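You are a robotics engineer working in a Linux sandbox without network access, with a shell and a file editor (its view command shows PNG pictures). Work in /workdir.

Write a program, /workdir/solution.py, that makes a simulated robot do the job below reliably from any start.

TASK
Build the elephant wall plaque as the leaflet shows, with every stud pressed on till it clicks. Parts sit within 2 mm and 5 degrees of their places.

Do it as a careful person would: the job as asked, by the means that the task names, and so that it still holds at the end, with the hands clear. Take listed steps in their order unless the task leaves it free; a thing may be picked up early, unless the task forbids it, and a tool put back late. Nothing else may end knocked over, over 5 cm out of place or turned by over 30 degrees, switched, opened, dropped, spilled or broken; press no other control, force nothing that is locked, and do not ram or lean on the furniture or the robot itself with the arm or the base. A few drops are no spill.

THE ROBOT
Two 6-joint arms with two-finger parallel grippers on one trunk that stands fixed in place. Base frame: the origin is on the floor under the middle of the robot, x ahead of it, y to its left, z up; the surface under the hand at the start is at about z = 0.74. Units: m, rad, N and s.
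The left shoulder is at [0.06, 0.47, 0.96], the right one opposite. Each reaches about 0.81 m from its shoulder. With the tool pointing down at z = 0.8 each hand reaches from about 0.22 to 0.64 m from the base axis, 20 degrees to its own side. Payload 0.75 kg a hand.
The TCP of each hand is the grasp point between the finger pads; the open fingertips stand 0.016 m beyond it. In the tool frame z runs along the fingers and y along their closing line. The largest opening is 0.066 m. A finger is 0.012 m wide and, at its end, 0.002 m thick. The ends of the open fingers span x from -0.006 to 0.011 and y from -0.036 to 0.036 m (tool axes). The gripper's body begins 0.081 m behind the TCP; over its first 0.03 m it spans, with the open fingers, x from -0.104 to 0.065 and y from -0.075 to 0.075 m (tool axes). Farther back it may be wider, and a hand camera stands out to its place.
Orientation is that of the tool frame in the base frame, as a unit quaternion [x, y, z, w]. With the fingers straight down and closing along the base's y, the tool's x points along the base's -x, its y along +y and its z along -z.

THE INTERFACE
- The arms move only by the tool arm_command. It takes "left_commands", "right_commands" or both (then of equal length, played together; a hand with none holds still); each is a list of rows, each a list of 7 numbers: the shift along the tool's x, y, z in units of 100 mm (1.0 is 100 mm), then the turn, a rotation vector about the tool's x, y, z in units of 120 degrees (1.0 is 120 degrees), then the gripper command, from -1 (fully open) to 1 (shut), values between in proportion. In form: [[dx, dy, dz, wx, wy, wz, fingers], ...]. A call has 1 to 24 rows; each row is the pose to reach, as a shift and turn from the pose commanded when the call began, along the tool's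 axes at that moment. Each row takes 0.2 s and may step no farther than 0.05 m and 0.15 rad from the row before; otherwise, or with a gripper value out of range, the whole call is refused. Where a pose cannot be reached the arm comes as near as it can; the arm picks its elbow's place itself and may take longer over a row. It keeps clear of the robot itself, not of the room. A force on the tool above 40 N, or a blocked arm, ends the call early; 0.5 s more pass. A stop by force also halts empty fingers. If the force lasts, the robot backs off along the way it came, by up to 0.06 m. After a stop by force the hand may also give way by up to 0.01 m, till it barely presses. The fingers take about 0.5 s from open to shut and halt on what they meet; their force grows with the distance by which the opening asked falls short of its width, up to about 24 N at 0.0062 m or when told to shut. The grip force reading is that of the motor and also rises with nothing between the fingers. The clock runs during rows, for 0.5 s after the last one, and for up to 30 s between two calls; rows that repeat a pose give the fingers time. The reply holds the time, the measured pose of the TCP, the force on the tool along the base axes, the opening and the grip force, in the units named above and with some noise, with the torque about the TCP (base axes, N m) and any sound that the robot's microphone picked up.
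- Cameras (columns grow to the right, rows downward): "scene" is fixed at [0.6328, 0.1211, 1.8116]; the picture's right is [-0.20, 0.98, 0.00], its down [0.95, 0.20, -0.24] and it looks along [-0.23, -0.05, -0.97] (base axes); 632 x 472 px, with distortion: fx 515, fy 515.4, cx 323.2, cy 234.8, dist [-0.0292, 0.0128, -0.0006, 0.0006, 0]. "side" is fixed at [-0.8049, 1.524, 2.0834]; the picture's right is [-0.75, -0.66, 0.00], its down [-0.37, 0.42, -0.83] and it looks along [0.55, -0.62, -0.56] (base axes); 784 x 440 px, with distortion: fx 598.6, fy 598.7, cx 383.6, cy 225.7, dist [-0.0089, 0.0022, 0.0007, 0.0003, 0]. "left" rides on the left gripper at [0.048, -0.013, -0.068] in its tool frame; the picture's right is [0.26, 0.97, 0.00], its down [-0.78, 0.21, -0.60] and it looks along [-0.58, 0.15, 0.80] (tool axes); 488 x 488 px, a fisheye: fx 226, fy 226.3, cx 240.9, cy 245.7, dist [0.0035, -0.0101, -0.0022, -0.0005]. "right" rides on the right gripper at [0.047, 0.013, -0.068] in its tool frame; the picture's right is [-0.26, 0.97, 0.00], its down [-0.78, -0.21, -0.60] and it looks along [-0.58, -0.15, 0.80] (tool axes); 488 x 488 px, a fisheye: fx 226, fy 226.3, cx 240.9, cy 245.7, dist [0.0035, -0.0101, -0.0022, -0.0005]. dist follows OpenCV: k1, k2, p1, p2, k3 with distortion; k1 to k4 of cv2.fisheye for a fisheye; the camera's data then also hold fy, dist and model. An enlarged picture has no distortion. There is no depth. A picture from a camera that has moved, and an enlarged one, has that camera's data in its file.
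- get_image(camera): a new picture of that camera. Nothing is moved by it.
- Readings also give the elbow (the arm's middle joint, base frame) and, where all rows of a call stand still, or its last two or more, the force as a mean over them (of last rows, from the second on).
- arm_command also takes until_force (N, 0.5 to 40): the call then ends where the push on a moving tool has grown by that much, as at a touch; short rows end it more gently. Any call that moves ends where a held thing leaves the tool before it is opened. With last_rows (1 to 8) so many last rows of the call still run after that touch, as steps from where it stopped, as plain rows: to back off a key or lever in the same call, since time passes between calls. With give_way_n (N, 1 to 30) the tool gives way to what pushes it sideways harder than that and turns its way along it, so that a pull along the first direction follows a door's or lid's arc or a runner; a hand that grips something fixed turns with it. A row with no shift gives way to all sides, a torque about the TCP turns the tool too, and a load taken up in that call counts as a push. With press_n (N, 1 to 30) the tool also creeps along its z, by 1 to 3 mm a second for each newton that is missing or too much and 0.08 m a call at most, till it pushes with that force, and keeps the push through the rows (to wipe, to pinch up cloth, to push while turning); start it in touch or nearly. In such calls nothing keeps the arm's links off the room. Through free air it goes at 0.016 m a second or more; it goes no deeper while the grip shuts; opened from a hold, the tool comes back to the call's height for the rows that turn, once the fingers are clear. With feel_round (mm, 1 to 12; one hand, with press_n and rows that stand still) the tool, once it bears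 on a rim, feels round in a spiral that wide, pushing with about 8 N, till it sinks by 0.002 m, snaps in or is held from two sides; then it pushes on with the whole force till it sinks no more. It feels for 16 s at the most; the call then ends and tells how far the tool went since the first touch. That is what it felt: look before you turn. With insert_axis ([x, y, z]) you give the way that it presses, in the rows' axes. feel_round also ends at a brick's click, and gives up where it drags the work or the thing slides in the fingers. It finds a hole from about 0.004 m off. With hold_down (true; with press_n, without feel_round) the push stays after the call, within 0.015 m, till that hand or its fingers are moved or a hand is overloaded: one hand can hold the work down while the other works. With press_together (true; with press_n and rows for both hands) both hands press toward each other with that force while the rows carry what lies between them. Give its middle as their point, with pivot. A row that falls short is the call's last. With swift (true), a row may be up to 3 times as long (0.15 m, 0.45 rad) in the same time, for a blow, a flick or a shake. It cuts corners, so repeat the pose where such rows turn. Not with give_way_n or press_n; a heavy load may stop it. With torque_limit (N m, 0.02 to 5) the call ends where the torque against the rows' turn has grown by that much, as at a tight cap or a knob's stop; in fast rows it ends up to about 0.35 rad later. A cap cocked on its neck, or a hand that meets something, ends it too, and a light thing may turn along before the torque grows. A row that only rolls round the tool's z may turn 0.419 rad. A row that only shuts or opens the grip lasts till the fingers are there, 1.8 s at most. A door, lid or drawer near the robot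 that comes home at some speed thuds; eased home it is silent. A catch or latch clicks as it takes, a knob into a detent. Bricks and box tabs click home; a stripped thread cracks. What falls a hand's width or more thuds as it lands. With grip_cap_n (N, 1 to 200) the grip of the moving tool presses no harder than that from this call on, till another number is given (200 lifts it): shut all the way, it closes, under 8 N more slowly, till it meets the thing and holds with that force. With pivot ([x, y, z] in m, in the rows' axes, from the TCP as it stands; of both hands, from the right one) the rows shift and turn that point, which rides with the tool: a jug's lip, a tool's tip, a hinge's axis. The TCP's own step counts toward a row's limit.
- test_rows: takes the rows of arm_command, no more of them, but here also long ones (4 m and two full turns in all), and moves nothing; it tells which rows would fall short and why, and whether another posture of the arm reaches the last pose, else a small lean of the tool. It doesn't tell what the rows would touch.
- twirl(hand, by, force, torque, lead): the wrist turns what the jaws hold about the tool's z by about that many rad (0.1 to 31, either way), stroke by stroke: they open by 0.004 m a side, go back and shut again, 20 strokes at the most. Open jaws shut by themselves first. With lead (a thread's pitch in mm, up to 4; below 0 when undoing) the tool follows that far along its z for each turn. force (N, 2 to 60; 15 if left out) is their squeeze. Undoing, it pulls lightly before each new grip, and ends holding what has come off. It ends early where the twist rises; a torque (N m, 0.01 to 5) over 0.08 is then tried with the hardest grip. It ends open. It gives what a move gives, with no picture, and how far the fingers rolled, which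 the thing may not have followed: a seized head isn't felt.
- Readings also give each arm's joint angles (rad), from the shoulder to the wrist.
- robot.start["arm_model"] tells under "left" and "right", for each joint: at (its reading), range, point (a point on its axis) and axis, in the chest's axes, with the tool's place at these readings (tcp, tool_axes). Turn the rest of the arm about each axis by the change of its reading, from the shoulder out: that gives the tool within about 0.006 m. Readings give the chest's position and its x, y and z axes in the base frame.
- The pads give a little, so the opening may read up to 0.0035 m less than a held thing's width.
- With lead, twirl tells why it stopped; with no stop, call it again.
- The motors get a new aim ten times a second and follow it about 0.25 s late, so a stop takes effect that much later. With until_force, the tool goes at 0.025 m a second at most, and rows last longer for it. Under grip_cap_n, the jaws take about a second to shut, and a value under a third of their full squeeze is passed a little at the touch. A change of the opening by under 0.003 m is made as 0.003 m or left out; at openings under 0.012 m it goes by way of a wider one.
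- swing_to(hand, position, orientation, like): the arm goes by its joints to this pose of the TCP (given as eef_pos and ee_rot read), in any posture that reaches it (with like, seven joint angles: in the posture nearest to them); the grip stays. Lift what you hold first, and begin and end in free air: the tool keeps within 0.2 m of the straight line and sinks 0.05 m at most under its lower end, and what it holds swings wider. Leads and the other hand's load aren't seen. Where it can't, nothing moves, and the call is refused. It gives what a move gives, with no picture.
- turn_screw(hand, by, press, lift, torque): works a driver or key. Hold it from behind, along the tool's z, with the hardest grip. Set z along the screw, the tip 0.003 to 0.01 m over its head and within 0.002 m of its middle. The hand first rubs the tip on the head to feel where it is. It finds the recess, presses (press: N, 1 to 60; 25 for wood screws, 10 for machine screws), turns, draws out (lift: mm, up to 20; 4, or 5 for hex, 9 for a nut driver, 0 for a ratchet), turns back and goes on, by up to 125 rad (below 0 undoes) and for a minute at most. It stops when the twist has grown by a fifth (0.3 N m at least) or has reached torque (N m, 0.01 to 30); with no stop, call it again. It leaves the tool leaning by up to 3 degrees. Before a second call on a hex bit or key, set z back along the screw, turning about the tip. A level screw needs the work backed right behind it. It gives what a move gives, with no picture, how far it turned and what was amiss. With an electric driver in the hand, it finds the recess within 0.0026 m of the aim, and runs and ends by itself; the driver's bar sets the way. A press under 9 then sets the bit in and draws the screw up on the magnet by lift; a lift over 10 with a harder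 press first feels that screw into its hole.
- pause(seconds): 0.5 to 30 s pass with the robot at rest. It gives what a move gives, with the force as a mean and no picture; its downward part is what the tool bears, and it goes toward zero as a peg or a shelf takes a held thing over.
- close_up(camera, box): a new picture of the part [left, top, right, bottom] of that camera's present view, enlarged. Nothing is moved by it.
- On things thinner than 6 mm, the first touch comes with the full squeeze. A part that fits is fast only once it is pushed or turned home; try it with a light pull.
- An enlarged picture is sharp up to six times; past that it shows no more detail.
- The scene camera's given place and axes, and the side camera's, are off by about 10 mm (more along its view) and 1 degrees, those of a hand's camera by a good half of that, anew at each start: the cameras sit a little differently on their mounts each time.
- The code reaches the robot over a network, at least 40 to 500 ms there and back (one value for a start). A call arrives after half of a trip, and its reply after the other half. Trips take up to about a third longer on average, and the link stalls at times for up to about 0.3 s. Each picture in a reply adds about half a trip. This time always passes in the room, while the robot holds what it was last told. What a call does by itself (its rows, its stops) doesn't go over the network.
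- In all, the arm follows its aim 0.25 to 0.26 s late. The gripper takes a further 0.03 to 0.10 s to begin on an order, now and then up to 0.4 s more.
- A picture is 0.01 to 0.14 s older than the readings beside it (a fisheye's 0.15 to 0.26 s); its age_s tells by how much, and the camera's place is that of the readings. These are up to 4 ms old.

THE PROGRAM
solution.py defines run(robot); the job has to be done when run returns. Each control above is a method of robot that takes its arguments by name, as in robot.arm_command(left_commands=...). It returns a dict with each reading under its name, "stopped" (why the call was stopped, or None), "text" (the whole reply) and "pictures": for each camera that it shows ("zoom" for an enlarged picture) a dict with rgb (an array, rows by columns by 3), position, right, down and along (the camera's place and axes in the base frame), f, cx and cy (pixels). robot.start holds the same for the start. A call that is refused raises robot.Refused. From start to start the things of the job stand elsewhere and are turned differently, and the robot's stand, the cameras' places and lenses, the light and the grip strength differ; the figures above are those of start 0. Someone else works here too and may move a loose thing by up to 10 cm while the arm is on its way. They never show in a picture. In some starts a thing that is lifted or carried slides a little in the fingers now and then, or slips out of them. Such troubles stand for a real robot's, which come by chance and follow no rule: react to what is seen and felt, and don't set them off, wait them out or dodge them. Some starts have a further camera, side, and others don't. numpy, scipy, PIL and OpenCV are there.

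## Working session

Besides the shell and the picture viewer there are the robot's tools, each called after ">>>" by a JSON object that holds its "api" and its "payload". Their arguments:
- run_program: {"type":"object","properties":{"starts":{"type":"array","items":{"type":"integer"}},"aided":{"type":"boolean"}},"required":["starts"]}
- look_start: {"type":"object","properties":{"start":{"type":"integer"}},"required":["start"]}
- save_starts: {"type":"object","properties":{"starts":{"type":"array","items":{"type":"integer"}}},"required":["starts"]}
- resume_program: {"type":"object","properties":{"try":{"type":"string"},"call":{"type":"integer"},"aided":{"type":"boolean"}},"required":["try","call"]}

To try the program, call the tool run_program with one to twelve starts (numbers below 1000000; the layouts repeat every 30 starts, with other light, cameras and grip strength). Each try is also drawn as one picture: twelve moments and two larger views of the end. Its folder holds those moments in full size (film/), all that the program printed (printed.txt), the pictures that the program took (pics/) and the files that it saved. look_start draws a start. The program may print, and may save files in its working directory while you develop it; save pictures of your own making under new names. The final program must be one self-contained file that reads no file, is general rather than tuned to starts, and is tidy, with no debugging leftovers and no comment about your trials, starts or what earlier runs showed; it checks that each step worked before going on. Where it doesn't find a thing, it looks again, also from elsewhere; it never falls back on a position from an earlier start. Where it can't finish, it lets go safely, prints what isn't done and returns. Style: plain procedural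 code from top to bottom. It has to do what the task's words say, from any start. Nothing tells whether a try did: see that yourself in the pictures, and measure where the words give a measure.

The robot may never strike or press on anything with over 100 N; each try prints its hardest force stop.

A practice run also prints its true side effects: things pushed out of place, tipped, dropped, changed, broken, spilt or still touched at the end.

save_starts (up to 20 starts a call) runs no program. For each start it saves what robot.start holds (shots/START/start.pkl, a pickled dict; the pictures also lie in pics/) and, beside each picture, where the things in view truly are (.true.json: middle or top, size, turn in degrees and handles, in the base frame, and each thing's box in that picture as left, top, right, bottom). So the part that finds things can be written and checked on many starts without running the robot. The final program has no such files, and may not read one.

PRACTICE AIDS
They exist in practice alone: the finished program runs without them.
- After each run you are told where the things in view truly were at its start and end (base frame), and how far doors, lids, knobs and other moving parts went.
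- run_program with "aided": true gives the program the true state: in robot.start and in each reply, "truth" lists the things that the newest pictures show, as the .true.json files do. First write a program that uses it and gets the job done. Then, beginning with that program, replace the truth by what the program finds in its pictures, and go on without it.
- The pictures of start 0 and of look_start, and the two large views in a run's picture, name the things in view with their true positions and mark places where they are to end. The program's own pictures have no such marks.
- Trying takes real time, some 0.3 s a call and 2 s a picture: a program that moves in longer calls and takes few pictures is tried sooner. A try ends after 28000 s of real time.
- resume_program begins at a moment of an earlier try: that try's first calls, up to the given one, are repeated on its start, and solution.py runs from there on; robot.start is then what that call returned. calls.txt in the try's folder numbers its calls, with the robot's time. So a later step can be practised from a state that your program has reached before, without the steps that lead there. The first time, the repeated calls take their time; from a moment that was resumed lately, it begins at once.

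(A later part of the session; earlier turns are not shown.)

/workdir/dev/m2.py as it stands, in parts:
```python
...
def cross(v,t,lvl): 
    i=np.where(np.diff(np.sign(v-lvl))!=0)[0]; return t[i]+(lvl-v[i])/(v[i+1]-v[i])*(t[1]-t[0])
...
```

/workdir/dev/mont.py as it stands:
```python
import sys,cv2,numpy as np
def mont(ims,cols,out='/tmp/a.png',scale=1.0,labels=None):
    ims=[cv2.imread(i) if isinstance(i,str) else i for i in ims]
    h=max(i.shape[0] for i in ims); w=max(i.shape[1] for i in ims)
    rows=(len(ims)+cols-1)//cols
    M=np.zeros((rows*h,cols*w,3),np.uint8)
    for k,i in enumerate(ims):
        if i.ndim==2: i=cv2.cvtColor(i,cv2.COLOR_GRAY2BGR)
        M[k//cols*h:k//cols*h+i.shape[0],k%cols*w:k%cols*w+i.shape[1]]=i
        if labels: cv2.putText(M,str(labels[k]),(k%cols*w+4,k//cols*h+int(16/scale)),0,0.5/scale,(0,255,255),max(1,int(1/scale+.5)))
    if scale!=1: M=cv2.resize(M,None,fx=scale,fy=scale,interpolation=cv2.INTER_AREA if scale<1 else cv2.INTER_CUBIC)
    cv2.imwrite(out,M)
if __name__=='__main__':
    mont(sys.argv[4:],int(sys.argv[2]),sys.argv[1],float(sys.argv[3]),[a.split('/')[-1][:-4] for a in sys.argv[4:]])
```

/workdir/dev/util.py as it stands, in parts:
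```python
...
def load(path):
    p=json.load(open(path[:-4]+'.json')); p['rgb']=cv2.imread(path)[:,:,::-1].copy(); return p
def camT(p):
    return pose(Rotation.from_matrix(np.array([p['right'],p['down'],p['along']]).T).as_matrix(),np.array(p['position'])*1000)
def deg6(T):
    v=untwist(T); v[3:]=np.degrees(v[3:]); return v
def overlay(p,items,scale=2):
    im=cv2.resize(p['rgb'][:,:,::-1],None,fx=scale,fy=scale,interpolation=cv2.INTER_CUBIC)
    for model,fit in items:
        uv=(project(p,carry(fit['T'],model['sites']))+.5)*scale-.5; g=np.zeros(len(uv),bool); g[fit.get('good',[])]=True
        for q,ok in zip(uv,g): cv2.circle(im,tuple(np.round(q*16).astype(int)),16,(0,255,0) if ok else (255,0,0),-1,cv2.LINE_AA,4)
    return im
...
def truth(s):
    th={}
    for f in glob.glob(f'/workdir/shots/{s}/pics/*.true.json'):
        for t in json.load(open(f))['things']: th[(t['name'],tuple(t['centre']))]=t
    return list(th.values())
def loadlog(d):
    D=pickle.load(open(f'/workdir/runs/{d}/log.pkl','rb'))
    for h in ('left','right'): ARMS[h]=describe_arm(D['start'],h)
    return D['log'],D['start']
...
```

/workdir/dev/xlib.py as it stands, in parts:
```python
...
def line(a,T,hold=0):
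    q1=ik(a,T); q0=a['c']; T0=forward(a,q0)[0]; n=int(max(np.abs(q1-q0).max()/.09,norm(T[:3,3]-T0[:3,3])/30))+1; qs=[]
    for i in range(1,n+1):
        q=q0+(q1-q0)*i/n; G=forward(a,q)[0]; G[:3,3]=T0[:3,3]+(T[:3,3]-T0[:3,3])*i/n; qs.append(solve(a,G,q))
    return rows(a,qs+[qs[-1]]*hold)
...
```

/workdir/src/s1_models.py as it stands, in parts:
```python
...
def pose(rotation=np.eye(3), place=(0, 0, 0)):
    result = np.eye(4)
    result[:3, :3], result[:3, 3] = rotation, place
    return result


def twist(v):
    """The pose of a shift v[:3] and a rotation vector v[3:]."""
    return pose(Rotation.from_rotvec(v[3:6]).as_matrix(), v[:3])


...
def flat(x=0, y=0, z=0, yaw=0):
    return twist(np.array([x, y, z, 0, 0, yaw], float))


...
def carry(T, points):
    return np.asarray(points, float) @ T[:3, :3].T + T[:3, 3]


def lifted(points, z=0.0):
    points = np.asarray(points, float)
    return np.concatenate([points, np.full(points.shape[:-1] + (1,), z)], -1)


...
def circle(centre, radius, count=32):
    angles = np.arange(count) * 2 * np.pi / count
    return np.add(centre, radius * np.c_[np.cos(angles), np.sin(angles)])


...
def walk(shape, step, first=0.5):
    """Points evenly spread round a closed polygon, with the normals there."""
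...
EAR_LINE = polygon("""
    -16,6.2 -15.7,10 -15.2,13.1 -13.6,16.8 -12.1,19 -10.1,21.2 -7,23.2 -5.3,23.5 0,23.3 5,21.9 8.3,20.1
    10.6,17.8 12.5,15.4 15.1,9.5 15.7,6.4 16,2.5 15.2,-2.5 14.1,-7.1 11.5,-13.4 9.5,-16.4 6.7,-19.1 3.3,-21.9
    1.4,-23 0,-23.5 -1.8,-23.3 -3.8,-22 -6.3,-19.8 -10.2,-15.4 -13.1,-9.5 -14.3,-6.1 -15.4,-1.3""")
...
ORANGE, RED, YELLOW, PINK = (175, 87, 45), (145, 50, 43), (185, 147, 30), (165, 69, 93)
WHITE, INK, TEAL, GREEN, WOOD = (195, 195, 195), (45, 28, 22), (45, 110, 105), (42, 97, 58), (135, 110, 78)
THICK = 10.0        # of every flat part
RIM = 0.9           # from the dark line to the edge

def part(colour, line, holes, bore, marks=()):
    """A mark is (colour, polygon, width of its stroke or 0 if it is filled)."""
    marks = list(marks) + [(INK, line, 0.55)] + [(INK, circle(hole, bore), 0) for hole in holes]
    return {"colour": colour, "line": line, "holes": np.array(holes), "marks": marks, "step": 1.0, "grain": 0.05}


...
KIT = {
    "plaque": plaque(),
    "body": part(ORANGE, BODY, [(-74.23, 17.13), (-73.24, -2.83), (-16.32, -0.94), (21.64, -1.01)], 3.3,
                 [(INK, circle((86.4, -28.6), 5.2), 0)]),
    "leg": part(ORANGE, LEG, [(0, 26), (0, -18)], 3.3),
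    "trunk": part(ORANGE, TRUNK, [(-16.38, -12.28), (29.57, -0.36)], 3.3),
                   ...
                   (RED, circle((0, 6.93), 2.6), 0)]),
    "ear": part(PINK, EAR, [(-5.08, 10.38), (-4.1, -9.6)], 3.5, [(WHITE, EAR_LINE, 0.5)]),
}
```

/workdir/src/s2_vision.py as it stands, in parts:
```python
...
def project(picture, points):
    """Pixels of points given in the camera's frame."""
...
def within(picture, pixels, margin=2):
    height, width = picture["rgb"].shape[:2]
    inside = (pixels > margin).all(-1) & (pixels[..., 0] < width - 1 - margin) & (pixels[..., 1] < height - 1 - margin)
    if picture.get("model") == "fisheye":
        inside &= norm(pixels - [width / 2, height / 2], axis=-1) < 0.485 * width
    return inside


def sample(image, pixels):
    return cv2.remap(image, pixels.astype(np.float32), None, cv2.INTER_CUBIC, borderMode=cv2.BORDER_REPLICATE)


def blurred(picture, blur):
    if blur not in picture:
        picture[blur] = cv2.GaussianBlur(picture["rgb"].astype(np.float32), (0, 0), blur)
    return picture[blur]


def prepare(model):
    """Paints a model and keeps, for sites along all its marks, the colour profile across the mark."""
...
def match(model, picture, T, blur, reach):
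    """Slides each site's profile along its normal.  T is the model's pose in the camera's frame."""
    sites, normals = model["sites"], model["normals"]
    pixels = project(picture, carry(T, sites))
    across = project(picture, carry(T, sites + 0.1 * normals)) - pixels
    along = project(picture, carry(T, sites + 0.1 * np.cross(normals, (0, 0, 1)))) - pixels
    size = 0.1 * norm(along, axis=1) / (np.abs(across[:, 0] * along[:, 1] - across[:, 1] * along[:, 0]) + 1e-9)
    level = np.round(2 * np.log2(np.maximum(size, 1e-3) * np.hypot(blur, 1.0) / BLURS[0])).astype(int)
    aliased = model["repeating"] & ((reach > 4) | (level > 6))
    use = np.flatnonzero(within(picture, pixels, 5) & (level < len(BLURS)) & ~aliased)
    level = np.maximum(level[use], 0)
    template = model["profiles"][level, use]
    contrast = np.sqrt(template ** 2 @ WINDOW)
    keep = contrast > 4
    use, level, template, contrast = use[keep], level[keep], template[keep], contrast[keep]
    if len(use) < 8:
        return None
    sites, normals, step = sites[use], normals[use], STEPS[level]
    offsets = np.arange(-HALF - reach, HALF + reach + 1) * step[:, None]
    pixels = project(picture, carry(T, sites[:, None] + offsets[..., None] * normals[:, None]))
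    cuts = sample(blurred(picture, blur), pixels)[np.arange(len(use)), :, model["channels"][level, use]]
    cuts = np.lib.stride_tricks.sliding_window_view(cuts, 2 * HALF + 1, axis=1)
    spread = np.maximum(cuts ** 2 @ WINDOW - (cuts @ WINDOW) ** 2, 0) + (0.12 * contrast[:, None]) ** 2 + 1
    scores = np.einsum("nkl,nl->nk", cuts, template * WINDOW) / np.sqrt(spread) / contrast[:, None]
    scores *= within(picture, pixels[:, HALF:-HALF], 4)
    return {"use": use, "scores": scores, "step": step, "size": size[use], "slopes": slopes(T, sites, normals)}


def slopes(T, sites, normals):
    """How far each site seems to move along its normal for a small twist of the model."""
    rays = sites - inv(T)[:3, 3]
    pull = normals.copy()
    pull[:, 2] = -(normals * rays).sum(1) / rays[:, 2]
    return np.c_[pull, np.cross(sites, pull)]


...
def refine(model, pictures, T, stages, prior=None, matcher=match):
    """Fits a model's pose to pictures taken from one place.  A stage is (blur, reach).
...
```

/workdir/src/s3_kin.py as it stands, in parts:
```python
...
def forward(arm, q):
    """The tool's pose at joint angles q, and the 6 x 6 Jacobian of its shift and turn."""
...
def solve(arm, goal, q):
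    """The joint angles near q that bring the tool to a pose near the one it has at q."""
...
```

View /tmp/a.png

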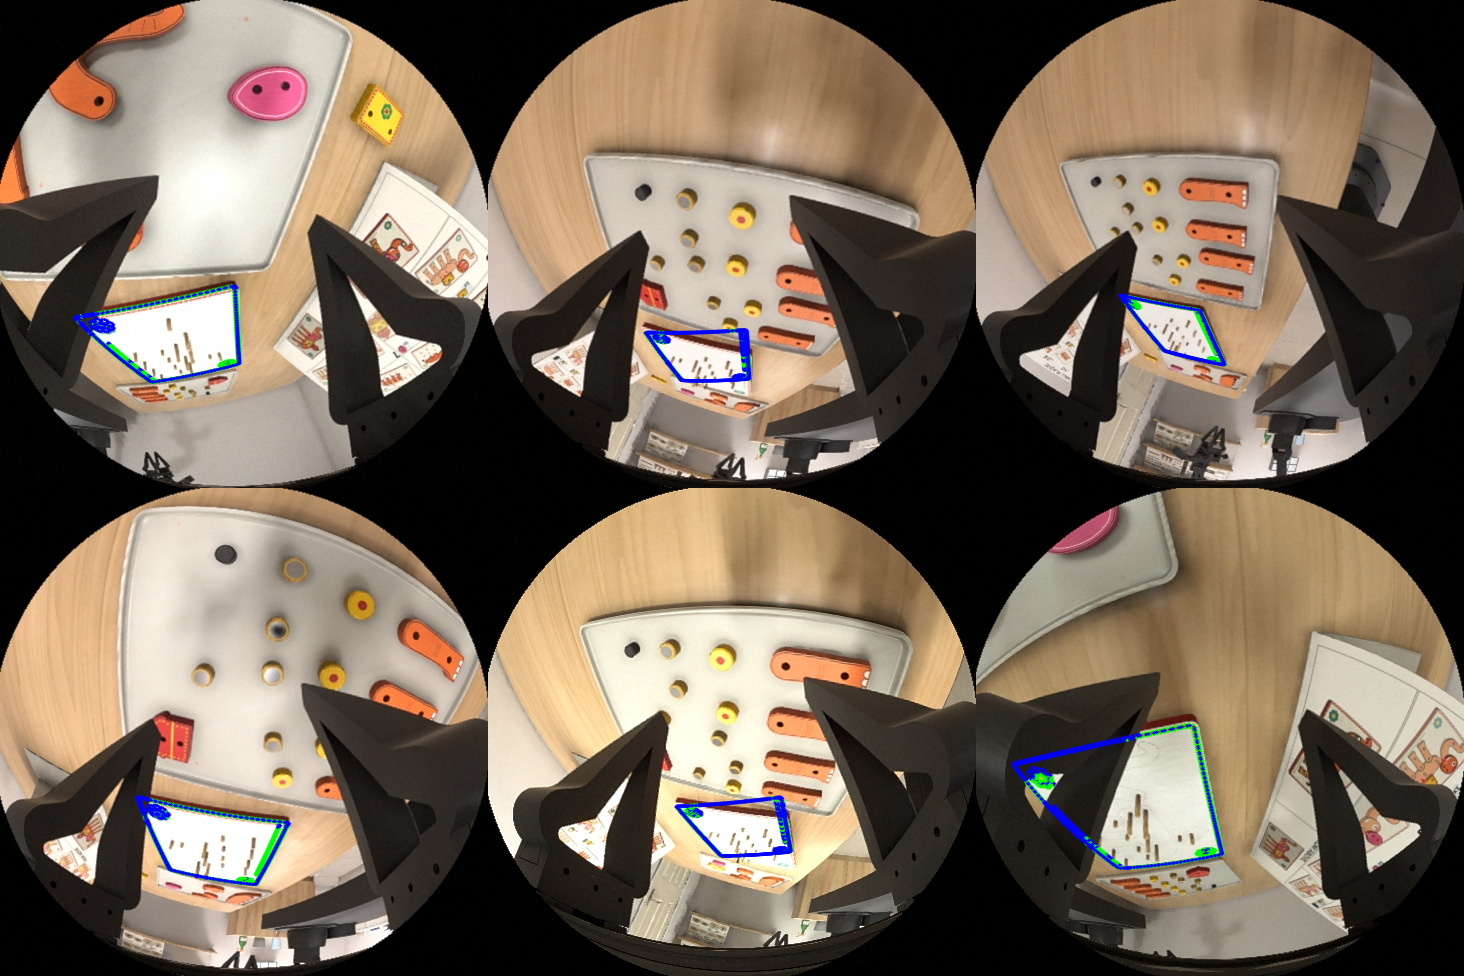

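```bash
cd /workdir/dev; cat > c1.py <<'E'
from util import *
D=pickle.load(open('k5.pkl','rb'))
for k,m in KIT.items(): prepare(m)
ST=[(4,8),(3,8),(2,8),(1.4,8),(1,8),(.6,6),(.6,4)]; ims=[]
for s in (0,13,17):
  for h in ('left','right'):
    x,M,W,a=D[s,h]; L,st=loadlog({'left':'007','right':'015'}[h]+f'_start{s}')
    if s==0 and h=='left': print({e['name']:(list(e['pics']) if e['pics'] else None) for e in L})
    B=W@inv(W@twist(x[12:18])); B[:2,3]=B[:2,3]; 
    E=[e for e in L if e['tag'] and e['tag'][:2]==('part',h)]
    for e1,e2 in zip(E[::2],E[1::2]):
        name=e1['tag'][2].split()[-1]
        if name not in KIT: continue
        t=[t for t in truth(s) if np.allclose(np.array(t['centre'])*1000,e1['tag'][3],atol=1.5)][0]
        P=flat(*(np.array(t['centre'])*1000+[0,0,5]),np.radians(t['yaw']))
        p,z=e1['pics'][h],e2['pics']['zoom']; q=solve(a,camT(p)@inv(M),e1[h]['q']); C=forward(a,q+x[:6])[0]@M@twist(x[6:12])
        T0=inv(C)@pose(np.eye(3),[0,0,x[14]])@P
        f=refine(KIT[name],[p],T0,ST,(T0,(20,20,8,.03,.03,.3)))
        Z=inv(camT(p))@camT(z); g=refine(KIT[name],[z],inv(Z)@f['T'],[(3,8),(2,8),(1,6),(1,4)])
        f2=refine(KIT[name],[p],f['T'],[(.6,4),(.6,4)])
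        print(s,h[0],name.ljust(6),f['count'],'%.2f'%f['share'],g['count'],'%.2f'%g['share'],'vs truth',deg6(inv(T0)@f['T']).round(1),'fish vs zoom',deg6(inv(Z@g['T'])@f2['T']).round(2),'sd',np.sqrt(np.diag(f2['cov']))[:3].round(2))
E
python c1.py
```

```text
{'swing_to': None, 'arm_command': None, 'get_image': ['right'], 'close_up': ['zoom']}
0 l body   177 0.29 232 0.39 vs truth [ 0.8  6.5 -2.2  1.5  4.7  0.9] fish vs zoom [ 0.37  0.4   1.82  0.61  0.6  -0.15] sd [0.24 0.13 0.36]
0 l body   95 0.16 184 0.30 vs truth [-0.7  6.3 -3.3  0.3  3.5  0.1] fish vs zoom [  0.11   0.52 -10.3    6.9  -14.09   0.07] sd [0.25 0.14 0.88]
0 l trunk  154 0.44 304 0.87 vs truth [ 1.8  3.9  8.1  0.4  1.4 -0.1] fish vs zoom [ 0.21 -3.33  7.2  -0.29  2.74  1.03] sd [0.2  0.18 0.52]
0 l trunk  95 0.27 154 0.44 vs truth [  2.4   4.4  -1.8   0.   -0.2 -10.2] fish vs zoom [ 1.13 -2.5   0.64 -0.51 -5.57 -8.1 ] sd [0.29 0.29 0.8 ]
0 l head   280 0.66 418 0.99 vs truth [ 2.6  6.7  0.5 -0.1  0.4 -0.5] fish vs zoom [ 0.23 -0.21 -0.02 -0.16  0.91  0.23] sd [0.1  0.29 0.67]
0 l head   322 0.76 421 0.99 vs truth [ 3.3  7.4  0.7 -0.  -0.  -0.7] fish vs zoom [ 0.23  0.01  0.06  0.07  0.19 -0.01] sd [0.16 0.07 0.37]
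0 l cloth  335 0.49 239 0.35 vs truth [ 4.8  2.3 12.8  1.  -2.7 -0.6] fish vs zoom [ 0.7  -0.26  1.43  0.32 -1.01  0.06] sd [0.18 0.09 0.43]
0 l cloth  257 0.37 228 0.34 vs truth [ 2.8 13.7 10.3 -1.6 -1.8  0.6] fish vs zoom [ 1.1   0.2   0.84  1.46  1.83 -1.05] sd [0.17 0.11 0.42]
0 l ear    247 0.79 294 0.95 vs truth [ 2.7  6.6  0.5 -0.5 -0.4 -0.5] fish vs zoom [ 0.26 -0.44  0.74 -0.71 -0.26  0.15] sd [0.09 0.29 0.66]
0 l ear    252 0.81 304 0.98 vs truth [ 3.   7.8  0.2  0.   0.  -0.6] fish vs zoom [0.21 0.07 0.04 0.18 0.27 0.03] sd [0.25 0.12 0.64]
0 r howdah 369 0.82 440 0.98 vs truth [-4.5 -0.2  0.3 -1.3 -0.1 -0.4] fish vs zoom [ 0.13 -0.19 -0.55 -1.12 -0.09 -0.15] sd [0.16 0.16 0.51]
0 r howdah 376 0.83 442 0.98 vs truth [-4.8 -1.   0.7 -0.5  0.4 -0.2] fish vs zoom [ 0.06 -0.04 -0.04 -0.06  0.05 -0.01] sd [0.07 0.15 0.28]
0 r leg    95 0.42 95 0.42 vs truth [ 1.4 -7.2  8.6 -0.1  0.1  0.1] fish vs zoom [ 0.2  -1.12  1.16  0.69  2.28 -0.11] sd [0.34 0.32 1.6 ]
0 r leg    63 0.28 187 0.83 vs truth [ 9.3 -8.3 17.1  0.1  0.7 -0.5] fish vs zoom [ 7.48 -1.46 10.49 -7.11 12.43  2.08] sd [1.01 1.03 3.59]
13 l body   178 0.29 264 0.44 vs truth [ 0.1 -7.1  0.4  1.8  5.   1.8] fish vs zoom [-0.55  0.68 -0.97 -4.17  1.54  0.29] sd [0.26 0.12 0.33]
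13 l body   171 0.28 198 0.33 vs truth [ 0.6 -6.3 13.9  0.3  5.   1.8] fish vs zoom [ 1.1   1.65 -5.6  -2.92 -2.18 -1.12] sd [0.25 0.21 0.23]
13 l trunk  147 0.42 306 0.88 vs truth [ 2.9 -8.  10.2  0.6  0.6 -0.4] fish vs zoom [-0.85 -2.49  5.94  1.28  0.51 -0.33] sd [0.16 0.18 0.41]
13 l trunk  70 0.20 62 0.18 vs truth [ 7.7  1.1 -0.6  0.4  0.6  7.2] fish vs zoom [  1.9    3.28  -1.08 -13.1    9.19   1.38] sd [0.24 0.28 0.88]
13 l head   278 0.66 416 0.98 vs truth [ 4.3 -5.9  3.6 -0.5 -0.1 -0.2] fish vs zoom [ 0.66 -0.12  0.71 -0.56 -0.26 -0.23] sd [0.09 0.2  0.53]
13 l head   276 0.65 423 1.00 vs truth [ 4.  -5.8  3.  -0.2  0.3  0.2] fish vs zoom [ 0.01  0.13 -0.07  0.01  0.14  0.18] sd [0.12 0.08 0.37]
13 l cloth  304 0.44 247 0.36 vs truth [-13.9  -8.3  13.8   0.4   0.9  -0.8] fish vs zoom [-0.26 -0.12  1.44 -0.6  -0.9  -0.79] sd [0.19 0.08 0.32]
13 l cloth  298 0.43 238 0.35 vs truth [-9.2 -7.5  7.6  2.   5.3  1.5] fish vs zoom [-0.21 -0.35 -0.05  0.34  0.59 -0.2 ] sd [0.26 0.11 0.28]
13 l ear    254 0.82 294 0.95 vs truth [ 1.5 -8.4  3.8 -0.9 -0.3  0.3] fish vs zoom [ 0.23 -0.91  1.04 -1.32 -0.58 -0.1 ] sd [0.09 0.23 0.66]
13 l ear    255 0.82 301 0.97 vs truth [ 2.2 -5.8  3.2 -0.2  0.2  0.2] fish vs zoom [ 0.19  0.09  0.19 -0.25 -0.04  0.27] sd [0.17 0.11 0.67]
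13 r howdah 369 0.82 444 0.98 vs truth [ 4.7 -6.7 -0.6 -0.3 -0.  -1. ] fish vs zoom [-1.48  2.75 -0.45  0.31 -0.38 -0.22] sd [0.14 0.26 0.35]
13 r howdah 67 0.15 47 0.10 vs truth [  0.1 -10.6   2.3  -0.4   0.5  18.5] fish vs zoom [-0.22 -2.17  1.72 -3.01 -0.01 -0.67] sd [0.14 0.59 0.5 ]
13 r leg    14 0.06 10 0.04 vs truth [-2.1  4.1  1.7  0.   0.  -1.3] fish vs zoom [  1.18  -0.44   3.67  11.8  -14.37  -1.83] sd [1.51 3.27 5.48]
13 r leg    15 0.07 15 0.07 vs truth [-3.7  8.7  0.6 -0.1  0.1 -1.6] fish vs zoom [ -0.51   2.21   1.6  -16.21  17.58  10.03] sd [1.66 0.51 2.6 ]
17 l body   186 0.30 210 0.35 vs truth [-0.7 -4.8  4.6  6.1  1.5  0.9] fish vs zoom [ -0.44  -1.54 -11.26 -25.09  -4.     0.37] sd [0.32 0.14 0.32]
17 l body   299 0.49 171 0.28 vs truth [ 2.6 -3.   3.9  0.8  0.   1. ] fish vs zoom [ 0.39  1.11 -8.55 -0.57 -5.36  0.05] sd [0.12 0.1  0.19]
17 l trunk  148 0.43 296 0.85 vs truth [ 4.2 -5.  10.2  0.3  0.3 -1.5] fish vs zoom [-1.15 -0.9   7.    0.57  1.04 -1.32] sd [0.14 0.2  0.39]
17 l trunk  91 0.26 160 0.46 vs truth [ 7.1 -1.7 10.8 -3.3 -2.3 10.8] fish vs zoom [ 0.83  0.14  4.96  2.58 -0.88  6.19] sd [0.26 0.17 0.66]
17 l head   290 0.68 406 0.96 vs truth [ 5.9 -5.1  2.9 -0.6 -0.2 -0.6] fish vs zoom [ 1.05 -0.09  0.23 -0.25 -0.09 -0.53] sd [0.1  0.22 0.54]
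17 l head   312 0.74 376 0.89 vs truth [ 4.4 -4.7  2.8 -0.2 -0.2  1.4] fish vs zoom [ 0.04  0.41  0.03  0.29 -0.47  1.08] sd [0.12 0.07 0.36]
17 l cloth  576 0.84 532 0.78 vs truth [-1.5 -4.7  1.9 -1.4 -0.4 -0.7] fish vs zoom [-0.13  0.81  0.69 -1.07 -0.85 -0.84] sd [0.14 0.14 0.48]
17 l cloth  563 0.82 534 0.78 vs truth [-1.8 -5.8  1.6 -1.2  0.8  0.9] fish vs zoom [ 0.28 -0.15  0.08 -0.75  0.4   0.55] sd [0.07 0.1  0.25]
17 l ear    237 0.76 289 0.93 vs truth [ 0.3 -7.8  1.9  0.2  0.  -0.3] fish vs zoom [ 1.03 -1.27  0.15  0.35 -0.47 -0.28] sd [0.28 0.2  0.81]
17 l ear    245 0.79 276 0.89 vs truth [-0.9 -6.4  1.5 -0.5  0.6  0.8] fish vs zoom [ 0.15 -0.   -0.19 -0.39  1.39  0.4 ] sd [0.1  0.17 0.75]
17 r howdah 372 0.82 86 0.19 vs truth [-5.   5.5  1.6  0.2 -0.5  0.2] fish vs zoom [ 0.1  -2.37  4.07  6.21  1.62 -2.34] sd [0.13 0.31 0.39]
17 r howdah 371 0.82 444 0.98 vs truth [-3.2  1.2  2.3  0.1 -0.6  0.2] fish vs zoom [-0.15  0.33 -0.15  0.07 -0.23 -0.13] sd [0.11 0.24 0.24]
17 r leg    117 0.52 83 0.37 vs truth [ 4.6 -9.4 15.5 -1.4  0.8  1. ] fish vs zoom [-0.01 -3.53  3.69  1.11  1.4   0.38] sd [0.13 0.27 1.06]
17 r leg    81 0.36 67 0.30 vs truth [10.9 -4.1 16.3 -0.3  0.5  1.4] fish vs zoom [ 1.17  1.75  2.65 -9.53 -2.79  3.31] sd [0.44 0.53 1.53]
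```

```bash
cd /workdir/dev; cat > c2.py <<'E'
from util import *
ims=[]
for s in (0,13,17):
    L,st=loadlog(f'015_start{s}')
    E=[e for e in L if e['tag'] and e['tag'][:2]==('part','right') and 'stud' in e['tag'][2] and e['name']=='close_up']
    print(len(E),E[0]['pics']['zoom']['rgb'].shape)
    for i in (3,6):
        im=E[i]['pics']['zoom']['rgb'][:,:,::-1]; k=500/max(im.shape[:2]); im=cv2.resize(im,None,fx=k,fy=k,interpolation=cv2.INTER_AREA); o=np.zeros((500,500,3),np.uint8); o[:im.shape[0],:im.shape[1]]=im; ims.append(o)
cv2.imwrite('/tmp/a.png',np.vstack([np.hstack(ims[::2]),np.hstack(ims[1::2])]))
E
python c2.py
```

```text
10 (488, 488, 3)
10 (488, 488, 3)
10 (488, 488, 3)
```

View /tmp/a.png

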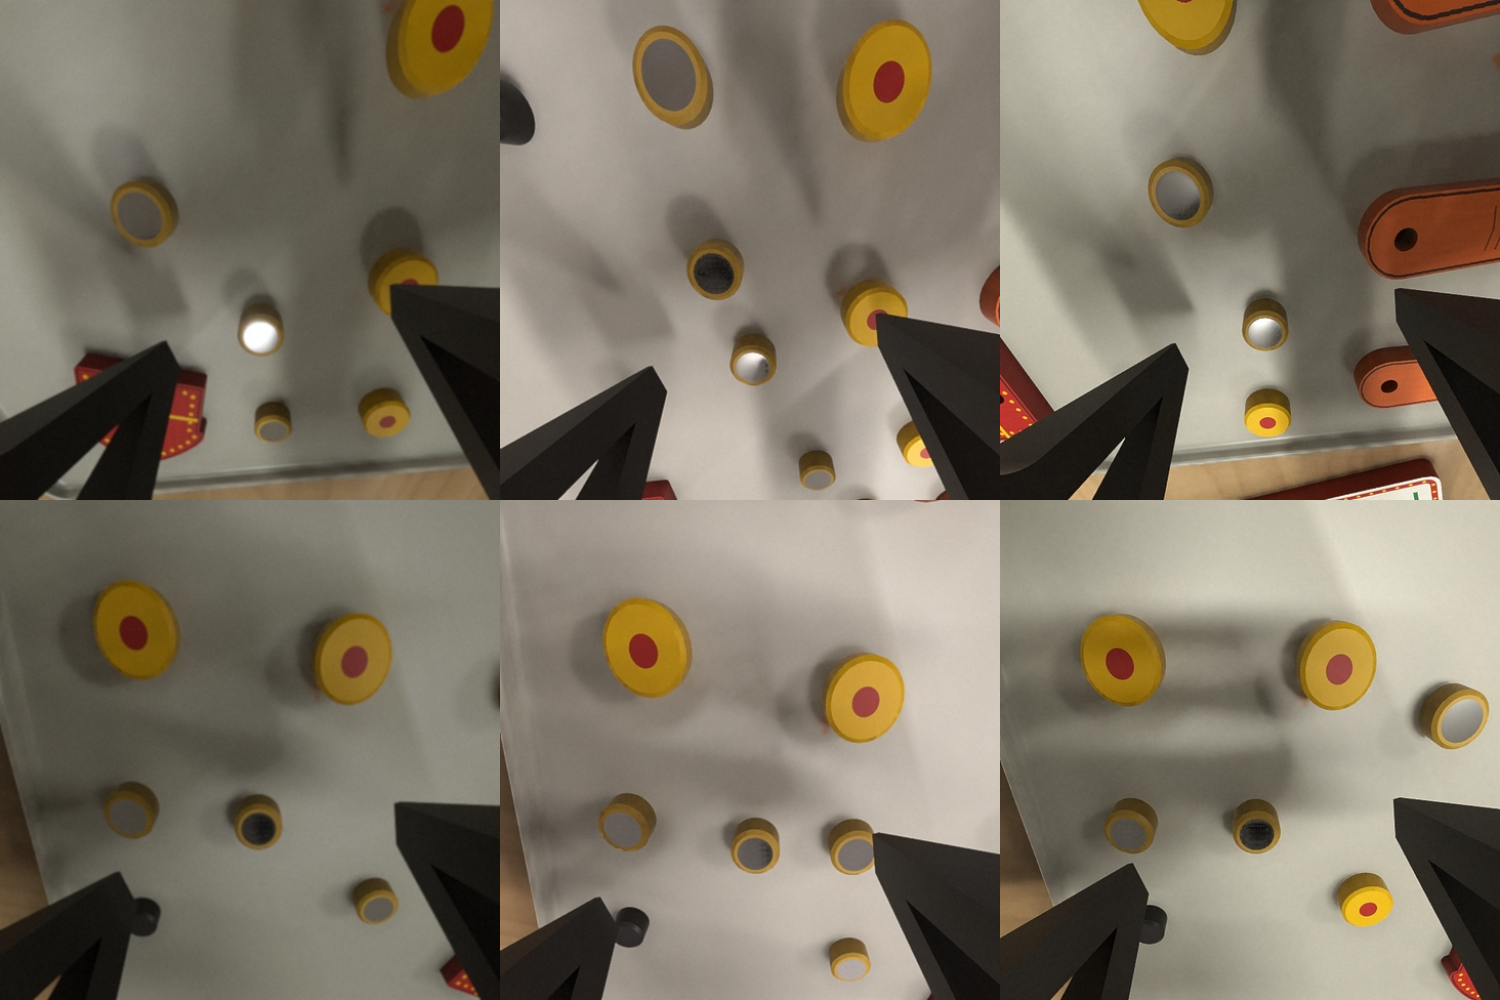

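```bash
cd /workdir; python - <<'E'
p='src/s1_models.py'; s=open(p).read()
s=s.replace('''WHITE, INK, TEAL, GREEN, WOOD = (195, 195, 195), (45, 28, 22), (45, 110, 105), (42, 97, 58), (135, 110, 78)
''','''WHITE, INK, TEAL, GREEN, WOOD = (195, 195, 195), (45, 28, 22), (45, 110, 105), (42, 97, 58), (135, 110, 78)
BRASS, BLACK = (150, 112, 42), (30, 30, 30)
''')
s=s.replace('''    return {"colour": colour, "line": line, "holes": np.array(holes), "marks": marks, "step": 1.0, "grain": 0.05}
''','''    points, outward = walk(line if cv2.contourArea(line.astype(np.float32), True) > 0 else line[::-1], 2.0)
    edge = points + RIM * outward
    return {"colour": colour, "line": line, "holes": np.array(holes), "marks": marks, "step": 1.0, "grain": 0.05,
            "edge": edge, "thick": THICK, "rims": np.array([lifted(edge), lifted(edge, -THICK)]),
            "outward": lifted(outward)}


def stud(colour, radius, thick, bevel, inlay=0):
    """A round stud with a bevelled top, which may bear a disc of another colour."""
    round_ = circle((0, 0), 1, 48)
    rims = np.array([lifted(round_ * (radius - bevel)), lifted(round_ * radius, -bevel), lifted(round_ * radius, -thick)])
    outward = lifted(round_)
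    if inlay:
        rims = np.concatenate([rims, np.tile(lifted(round_ * inlay), (3, 1, 1))], 1)
        outward = np.vstack([outward, -outward])
    return {"colour": colour, "edge": round_ * radius, "thick": thick, "rims": rims, "outward": outward,
            "radius": radius, "inlay": inlay}
''')
s=s.replace('''[(WHITE, EAR_LINE, 0.5)]),
''','''[(WHITE, EAR_LINE, 0.5)]),
    "yellow stud": stud(YELLOW, 10.5, 11, 1.2, 3.5),
    "mirror stud": stud(BRASS, 8.5, 11, 1.2, 6.0),
    "black stud": stud(BLACK, 7.0, 11, 1.2),
''')
open(p,'w').write(s)
p='src/s2_vision.py'; s=open(p).read()
s=s.replace('''def slopes(T, sites, normals):''','''def likeness(picture, colour):
    """How well each pixel has this hue, from 0 (grey, or another hue) to 1.  For black: how dark it is."""
    if colour not in picture:
        rgb = blurred(picture, 0.5) + 1
        if colour == BLACK:
            like = 1.25 - rgb.max(-1) / np.percentile(rgb.max(-1), 70) * 1.25
        else:
            hue = np.divide(colour, sum(colour))
            like = 1 - norm(rgb / rgb.sum(-1, keepdims=True) - hue, axis=-1) / norm(hue - 1 / 3)
        picture[colour] = np.clip(like, 0, 1).astype(np.float32)
    return picture[colour]


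def match_outline(model, picture, T, blur, reach):
    """Seeks the edge of a thing's colour: at its top or at its foot, whichever the camera sees outermost."""
    eye, rims, normals = inv(T)[:3, 3], model["rims"], model["outward"]
    seen = (rims - eye) * eye[2] / (eye[2] - rims[..., 2:])
    sites = rims[(seen * normals).sum(-1).argmax(0), np.arange(len(normals))]
    pixels, size = pixel_sizes(picture, T, sites, normals)
    use = np.flatnonzero(within(picture, pixels, 5) & (size < 5))
    if len(use) < 8:
        return None
    sites, normals, size = sites[use], normals[use], size[use]
    step = np.maximum(size, 0.15) * blur / 2
    offsets = np.arange(-3 - reach, 4 + reach) * step[:, None]
    pixels = project(picture, carry(T, sites[:, None] + offsets[..., None] * normals[:, None]))
    cuts = sample(likeness(picture, model["colour"]), pixels)
    fall = np.lib.stride_tricks.sliding_window_view(cuts, 7, axis=1) @ np.array([2, 3, 2, 0, -2, -3, -2]) / 7
    scores = np.tanh(3.5 * fall) * within(picture, pixels[:, 3:-3], 4)
    return {"use": use, "scores": scores, "step": step, "size": size, "slopes": slopes(T, sites, normals)}


def pixel_sizes(picture, T, sites, normals):
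    """The sites' pixels, and how many mm along each normal a pixel spans."""
    pixels = project(picture, carry(T, sites))
    across = project(picture, carry(T, sites + 0.1 * normals)) - pixels
    along = project(picture, carry(T, sites + 0.1 * np.cross(normals, (0, 0, 1)))) - pixels
    return pixels, 0.1 * norm(along, axis=1) / (np.abs(across[:, 0] * along[:, 1] - across[:, 1] * along[:, 0]) + 1e-9)


def slopes(T, sites, normals):''')
s=s.replace('''    pixels = project(picture, carry(T, sites))
    across = project(picture, carry(T, sites + 0.1 * normals)) - pixels
    along = project(picture, carry(T, sites + 0.1 * np.cross(normals, (0, 0, 1)))) - pixels
    size = 0.1 * norm(along, axis=1) / (np.abs(across[:, 0] * along[:, 1] - across[:, 1] * along[:, 0]) + 1e-9)
    level''','''    pixels, size = pixel_sizes(picture, T, sites, normals)
    level''')
open(p,'w').write(s)
E
cd dev; python - <<'E'
s=open('c1.py').read()
s=s.replace("for k,m in KIT.items(): prepare(m)","[prepare(m) for m in KIT.values() if 'marks' in m]")
s=s.replace("f=refine(KIT[name],[p],T0,ST,(T0,(20,20,8,.03,.03,.3)))","pr=(T0,(20,20,3,.02,.02,.3)); f0=refine(KIT[name],[p],T0,[(4,12),(3,8),(2,5),(1.4,4)],pr,match_outline); f=refine(KIT[name],[p],f0['T'],[(1,6),(.6,6),(.6,4)],pr)")
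s=s.replace("'vs truth',deg6(inv(T0)@f['T']).round(1)","'sil %.2f'%f0['share'],deg6(inv(f0['T'])@f['T']).round(1)[[0,1,2,5]],'vs truth',deg6(inv(T0)@f['T']).round(1)[[0,1,2,5]]")
s=s.replace(",'sd',np.sqrt(np.diag(f2['cov']))[:3].round(2))",")\n        if g['share']<.8: ims.append(np.vstack([overlay(p,[(KIT[name],f)],1),overlay(z,[(KIT[name],g)],1)]))")
s+="\ncv2.imwrite('/tmp/a.png',np.hstack(ims[::max(1,len(ims)//4)][:4]))\n"
s=s.replace("[(3,8),(2,8),(1,6),(1,4)]","[(2,6),(1,6),(1,4)]")
open('c1.py','w').write(s)
E
python c1.py
```

```text
{'swing_to': None, 'arm_command': None, 'get_image': ['right'], 'close_up': ['zoom']}
0 l body   163 0.27 207 0.34 sil 0.89 [ 0.2 -0.1  0.   0.1] vs truth [ 0.9  8.6  1.3 -0.4] fish vs zoom [ -0.66   1.81  -6.19 -17.54  -0.04  -1.43]
0 l body   292 0.48 186 0.32 sil 0.91 [ 0.2  0.2 -0.2  0. ] vs truth [ 1.2  9.7  1.2 -0.6] fish vs zoom [-0.15 -0.2  -0.57 -3.73  0.57  0.01]
0 l trunk  143 0.41 133 0.38 sil 0.91 [-0.4 -3.6  7.   1.7] vs truth [1.4 3.7 7.2 1.2] fish vs zoom [-0.18 -1.86  6.63 -7.98  1.93  0.45]
0 l trunk  147 0.42 304 0.87 sil 0.92 [0.1 0.  0.7 0.2] vs truth [ 2.1  8.3  0.9 -0.4] fish vs zoom [ 0.11  0.05  0.03 -0.17  0.2   0.21]
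0 l head   281 0.66 418 0.99 sil 1.00 [ 0.  -0.5  0.9 -0.1] vs truth [ 2.6  6.8  0.5 -0.5] fish vs zoom [ 0.23 -0.21 -0.02 -0.17  0.91  0.23]
0 l head   323 0.76 421 0.99 sil 0.99 [ 0.2 -0.3  0.9  0.3] vs truth [ 3.3  7.4  0.7 -0.7] fish vs zoom [ 0.23  0.01  0.06  0.07  0.19 -0.01]
0 l cloth  446 0.65 556 0.82 sil 0.96 [-0.4  0.3 -1.6  0.1] vs truth [-3.6  7.2 -1.9  0. ] fish vs zoom [-0.11  0.28 -0.86  0.04  1.03  0.07]
0 l cloth  179 0.26 175 0.26 sil 0.61 [ 0.3  0.9  7.  -0.1] vs truth [-3.3  1.6  0.1 -0.1] fish vs zoom [-0.02  0.1  -0.22  0.64  0.42 -0.1 ]
0 l ear    246 0.79 294 0.95 sil 1.00 [ 0.1 -0.6  1.4  0.9] vs truth [ 2.7  6.6  0.4 -0.6] fish vs zoom [ 0.26 -0.44  0.74 -0.71 -0.26  0.15]
0 l ear    252 0.81 304 0.98 sil 1.00 [ 0.3 -0.4  1.2  0.6] vs truth [ 3.   7.8  0.2 -0.6] fish vs zoom [0.21 0.07 0.04 0.18 0.28 0.03]
0 r howdah 370 0.82 440 0.98 sil 0.95 [-0.5 -0.3  1.8 -0.6] vs truth [-4.5 -0.2  0.3 -0.4] fish vs zoom [ 0.14 -0.19 -0.55 -1.12 -0.09 -0.15]
0 r howdah 375 0.83 442 0.98 sil 0.84 [ 0.1 -0.6  1.4  0. ] vs truth [-4.8 -1.   0.7 -0.3] fish vs zoom [ 0.06 -0.04 -0.04 -0.06  0.05 -0.01]
0 r leg    97 0.43 220 0.97 sil 0.86 [ 0.1 -0.8  2.5 -0.2] vs truth [-0.3 -4.   2.9  0.2] fish vs zoom [ 0.03 -0.04  0.34  0.15  0.06  0.04]
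0 r leg    106 0.47 197 0.87 sil 0.86 [ 0.7 -0.1  2.1 -0.6] vs truth [ 0.2 -4.2  2.1 -0.4] fish vs zoom [ 0.04  0.47  0.05 -2.7  -0.59  0.97]
13 l body   179 0.29 265 0.44 sil 0.84 [ 0.2 -0.  -0.   0.1] vs truth [ 0.5 -4.7  3.2  0.5] fish vs zoom [-1.44  3.23  1.25 -7.35 -4.52 -0.7 ]
13 l body   305 0.50 193 0.33 sil 0.92 [0.3 0.1 0.1 0. ] vs truth [ 1.9 -4.2  4.2  0.3] fish vs zoom [-0.21 -0.01 -0.05 -1.11  0.18  0.16]
13 l trunk  114 0.33 306 0.88 sil 0.89 [ 0.1 -0.3  1.3 -0. ] vs truth [ 4.1 -5.9  4.7 -0.3] fish vs zoom [ 0.35 -0.33  0.6   0.07 -0.32 -0.37]
13 l trunk  173 0.50 306 0.88 sil 0.92 [0.2 0.1 0.9 0. ] vs truth [ 4.3 -5.3  4.6  0.6] fish vs zoom [ 0.07  0.2   0.4   0.19 -0.3   0.45]
13 l head   274 0.65 416 0.98 sil 1.00 [ 0.  -0.4  1.2 -0.4] vs truth [ 4.3 -5.9  3.4 -0.1] fish vs zoom [ 0.66 -0.12  0.7  -0.56 -0.27 -0.23]
13 l head   277 0.65 423 1.00 sil 1.00 [ 0.1 -0.1  0.7  0.4] vs truth [ 4.  -5.8  2.9  0.2] fish vs zoom [ 0.01  0.13 -0.07  0.02  0.14  0.19]
13 l cloth  484 0.70 556 0.81 sil 0.99 [ 0.6  0.1 -0.9  0. ] vs truth [-2.8 -3.7  1.1 -1. ] fish vs zoom [ 1.74  0.33 -0.54 -0.09 -0.96 -0.52]
13 l cloth  480 0.70 546 0.80 sil 0.91 [ 0.6  0.2 -0.8  0.1] vs truth [-3.7 -3.8  0.  -0.5] fish vs zoom [ 1.1   0.3  -1.79 -0.03 -0.67 -0.03]
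13 l ear    253 0.81 295 0.95 sil 1.00 [-0.1 -0.2  1.2 -0.2] vs truth [ 1.5 -8.3  3.5  0.4] fish vs zoom [ 0.23 -0.9   1.04 -1.32 -0.59 -0.1 ]
13 l ear    255 0.82 302 0.97 sil 1.00 [ 0.1 -0.2  0.9  0. ] vs truth [ 2.2 -5.8  3.1  0.2] fish vs zoom [ 0.18  0.09  0.18 -0.23 -0.02  0.26]
13 r howdah 369 0.82 443 0.98 sil 0.95 [ 0.3 -0.8  1.  -0. ] vs truth [ 4.7 -6.7 -0.6 -1. ] fish vs zoom [-1.48  2.76 -0.45  0.31 -0.38 -0.22]
13 r howdah 373 0.83 443 0.98 sil 0.95 [ 0.1 -0.6  0.6 -0.1] vs truth [ 6.3 -9.4 -1.1 -1. ] fish vs zoom [ 0.04  0.11 -0.76  0.06 -0.31 -0.17]
13 r leg    100 0.44 223 0.99 sil 0.86 [ 0.2 -0.5  1.5 -0.2] vs truth [  7.9 -11.5   1.5  -1.2] fish vs zoom [ 0.84 -1.38  0.15  0.44  0.66 -0.1 ]
13 r leg    118 0.52 211 0.93 sil 0.86 [ 0.4 -0.1  1.  -0.2] vs truth [ 6.7 -9.3  1.2 -1.2] fish vs zoom [-0.18  0.27 -0.29 -0.55  0.04  0.23]
17 l body   244 0.40 245 0.40 sil 0.84 [ 0.2 -0.3  0.2  0.3] vs truth [ 2.  -2.5  3.7  0.6] fish vs zoom [ -0.22   2.15  -8.88 -22.68   1.19  -1.71]
17 l body   302 0.50 196 0.34 sil 0.93 [ 0.3  0.   0.2 -0.1] vs truth [ 2.6 -3.   3.9  0.9] fish vs zoom [ 0.42 -1.2  -1.99 -7.94  2.73  1.1 ]
17 l trunk  134 0.39 296 0.85 sil 0.90 [ 0.5 -0.6  1.9  0.1] vs truth [ 5.  -2.8  3.8 -0.6] fish vs zoom [-0.52  1.03  1.01  1.72 -0.91 -0.91]
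17 l trunk  152 0.44 285 0.82 sil 0.90 [0.4 0.3 1.6 0. ] vs truth [ 5.5 -4.8  3.8  1. ] fish vs zoom [ 0.19 -0.09  0.47 -0.14 -0.24  0.67]
17 l head   290 0.68 406 0.96 sil 1.00 [ 0.2 -0.3  1.2  0.1] vs truth [ 5.9 -5.1  2.8 -0.6] fish vs zoom [ 1.05 -0.09  0.23 -0.25 -0.09 -0.53]
17 l head   310 0.73 376 0.89 sil 0.99 [ 0.3 -0.1  1.  -0.4] vs truth [ 4.4 -4.7  2.8  1.4] fish vs zoom [ 0.04  0.41  0.03  0.29 -0.47  1.08]
17 l cloth  574 0.83 532 0.78 sil 0.99 [-0.8 -0.9  1.9  0.1] vs truth [-1.5 -4.7  1.8 -0.7] fish vs zoom [-0.13  0.81  0.69 -1.07 -0.85 -0.84]
17 l cloth  563 0.82 534 0.78 sil 0.96 [0.  0.1 0.3 0.2] vs truth [-1.8 -5.8  1.6  0.8] fish vs zoom [ 0.28 -0.15  0.08 -0.75  0.4   0.55]
17 l ear    236 0.76 289 0.93 sil 1.00 [-0.5 -0.5  1.6 -0. ] vs truth [ 0.3 -7.7  1.9 -0.3] fish vs zoom [ 1.03 -1.27  0.16  0.34 -0.47 -0.28]
17 l ear    246 0.79 276 0.89 sil 1.00 [ 0.  -0.2  0.8 -0.1] vs truth [-0.9 -6.4  1.5  0.8] fish vs zoom [ 0.15 -0.   -0.2  -0.38  1.38  0.4 ]
17 r howdah 372 0.82 63 0.14 sil 0.95 [ 0.1 -0.7  0.8 -0.2] vs truth [-5.   5.5  1.6  0.2] fish vs zoom [ 0.07 -1.07  1.7   1.97 -8.38 -7.09]
17 r howdah 371 0.82 444 0.98 sil 0.95 [-0.  -0.5  0.5 -0.3] vs truth [-3.2  1.2  2.3  0.2] fish vs zoom [-0.15  0.33 -0.15  0.07 -0.23 -0.13]
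17 r leg    113 0.50 187 0.83 sil 0.86 [-0.3  0.1 -0.1 -0.2] vs truth [ 0.9 -5.4  1.6  0.6] fish vs zoom [-0.39 -4.49  0.17 -0.22  2.49  0.4 ]
17 r leg    109 0.48 219 0.97 sil 0.86 [ 0.4 -0.3  1.1 -0.3] vs truth [1.  0.6 1.  0.5] fish vs zoom [ 0.26  0.12 -0.72 -0.12  0.16  0.21]
```

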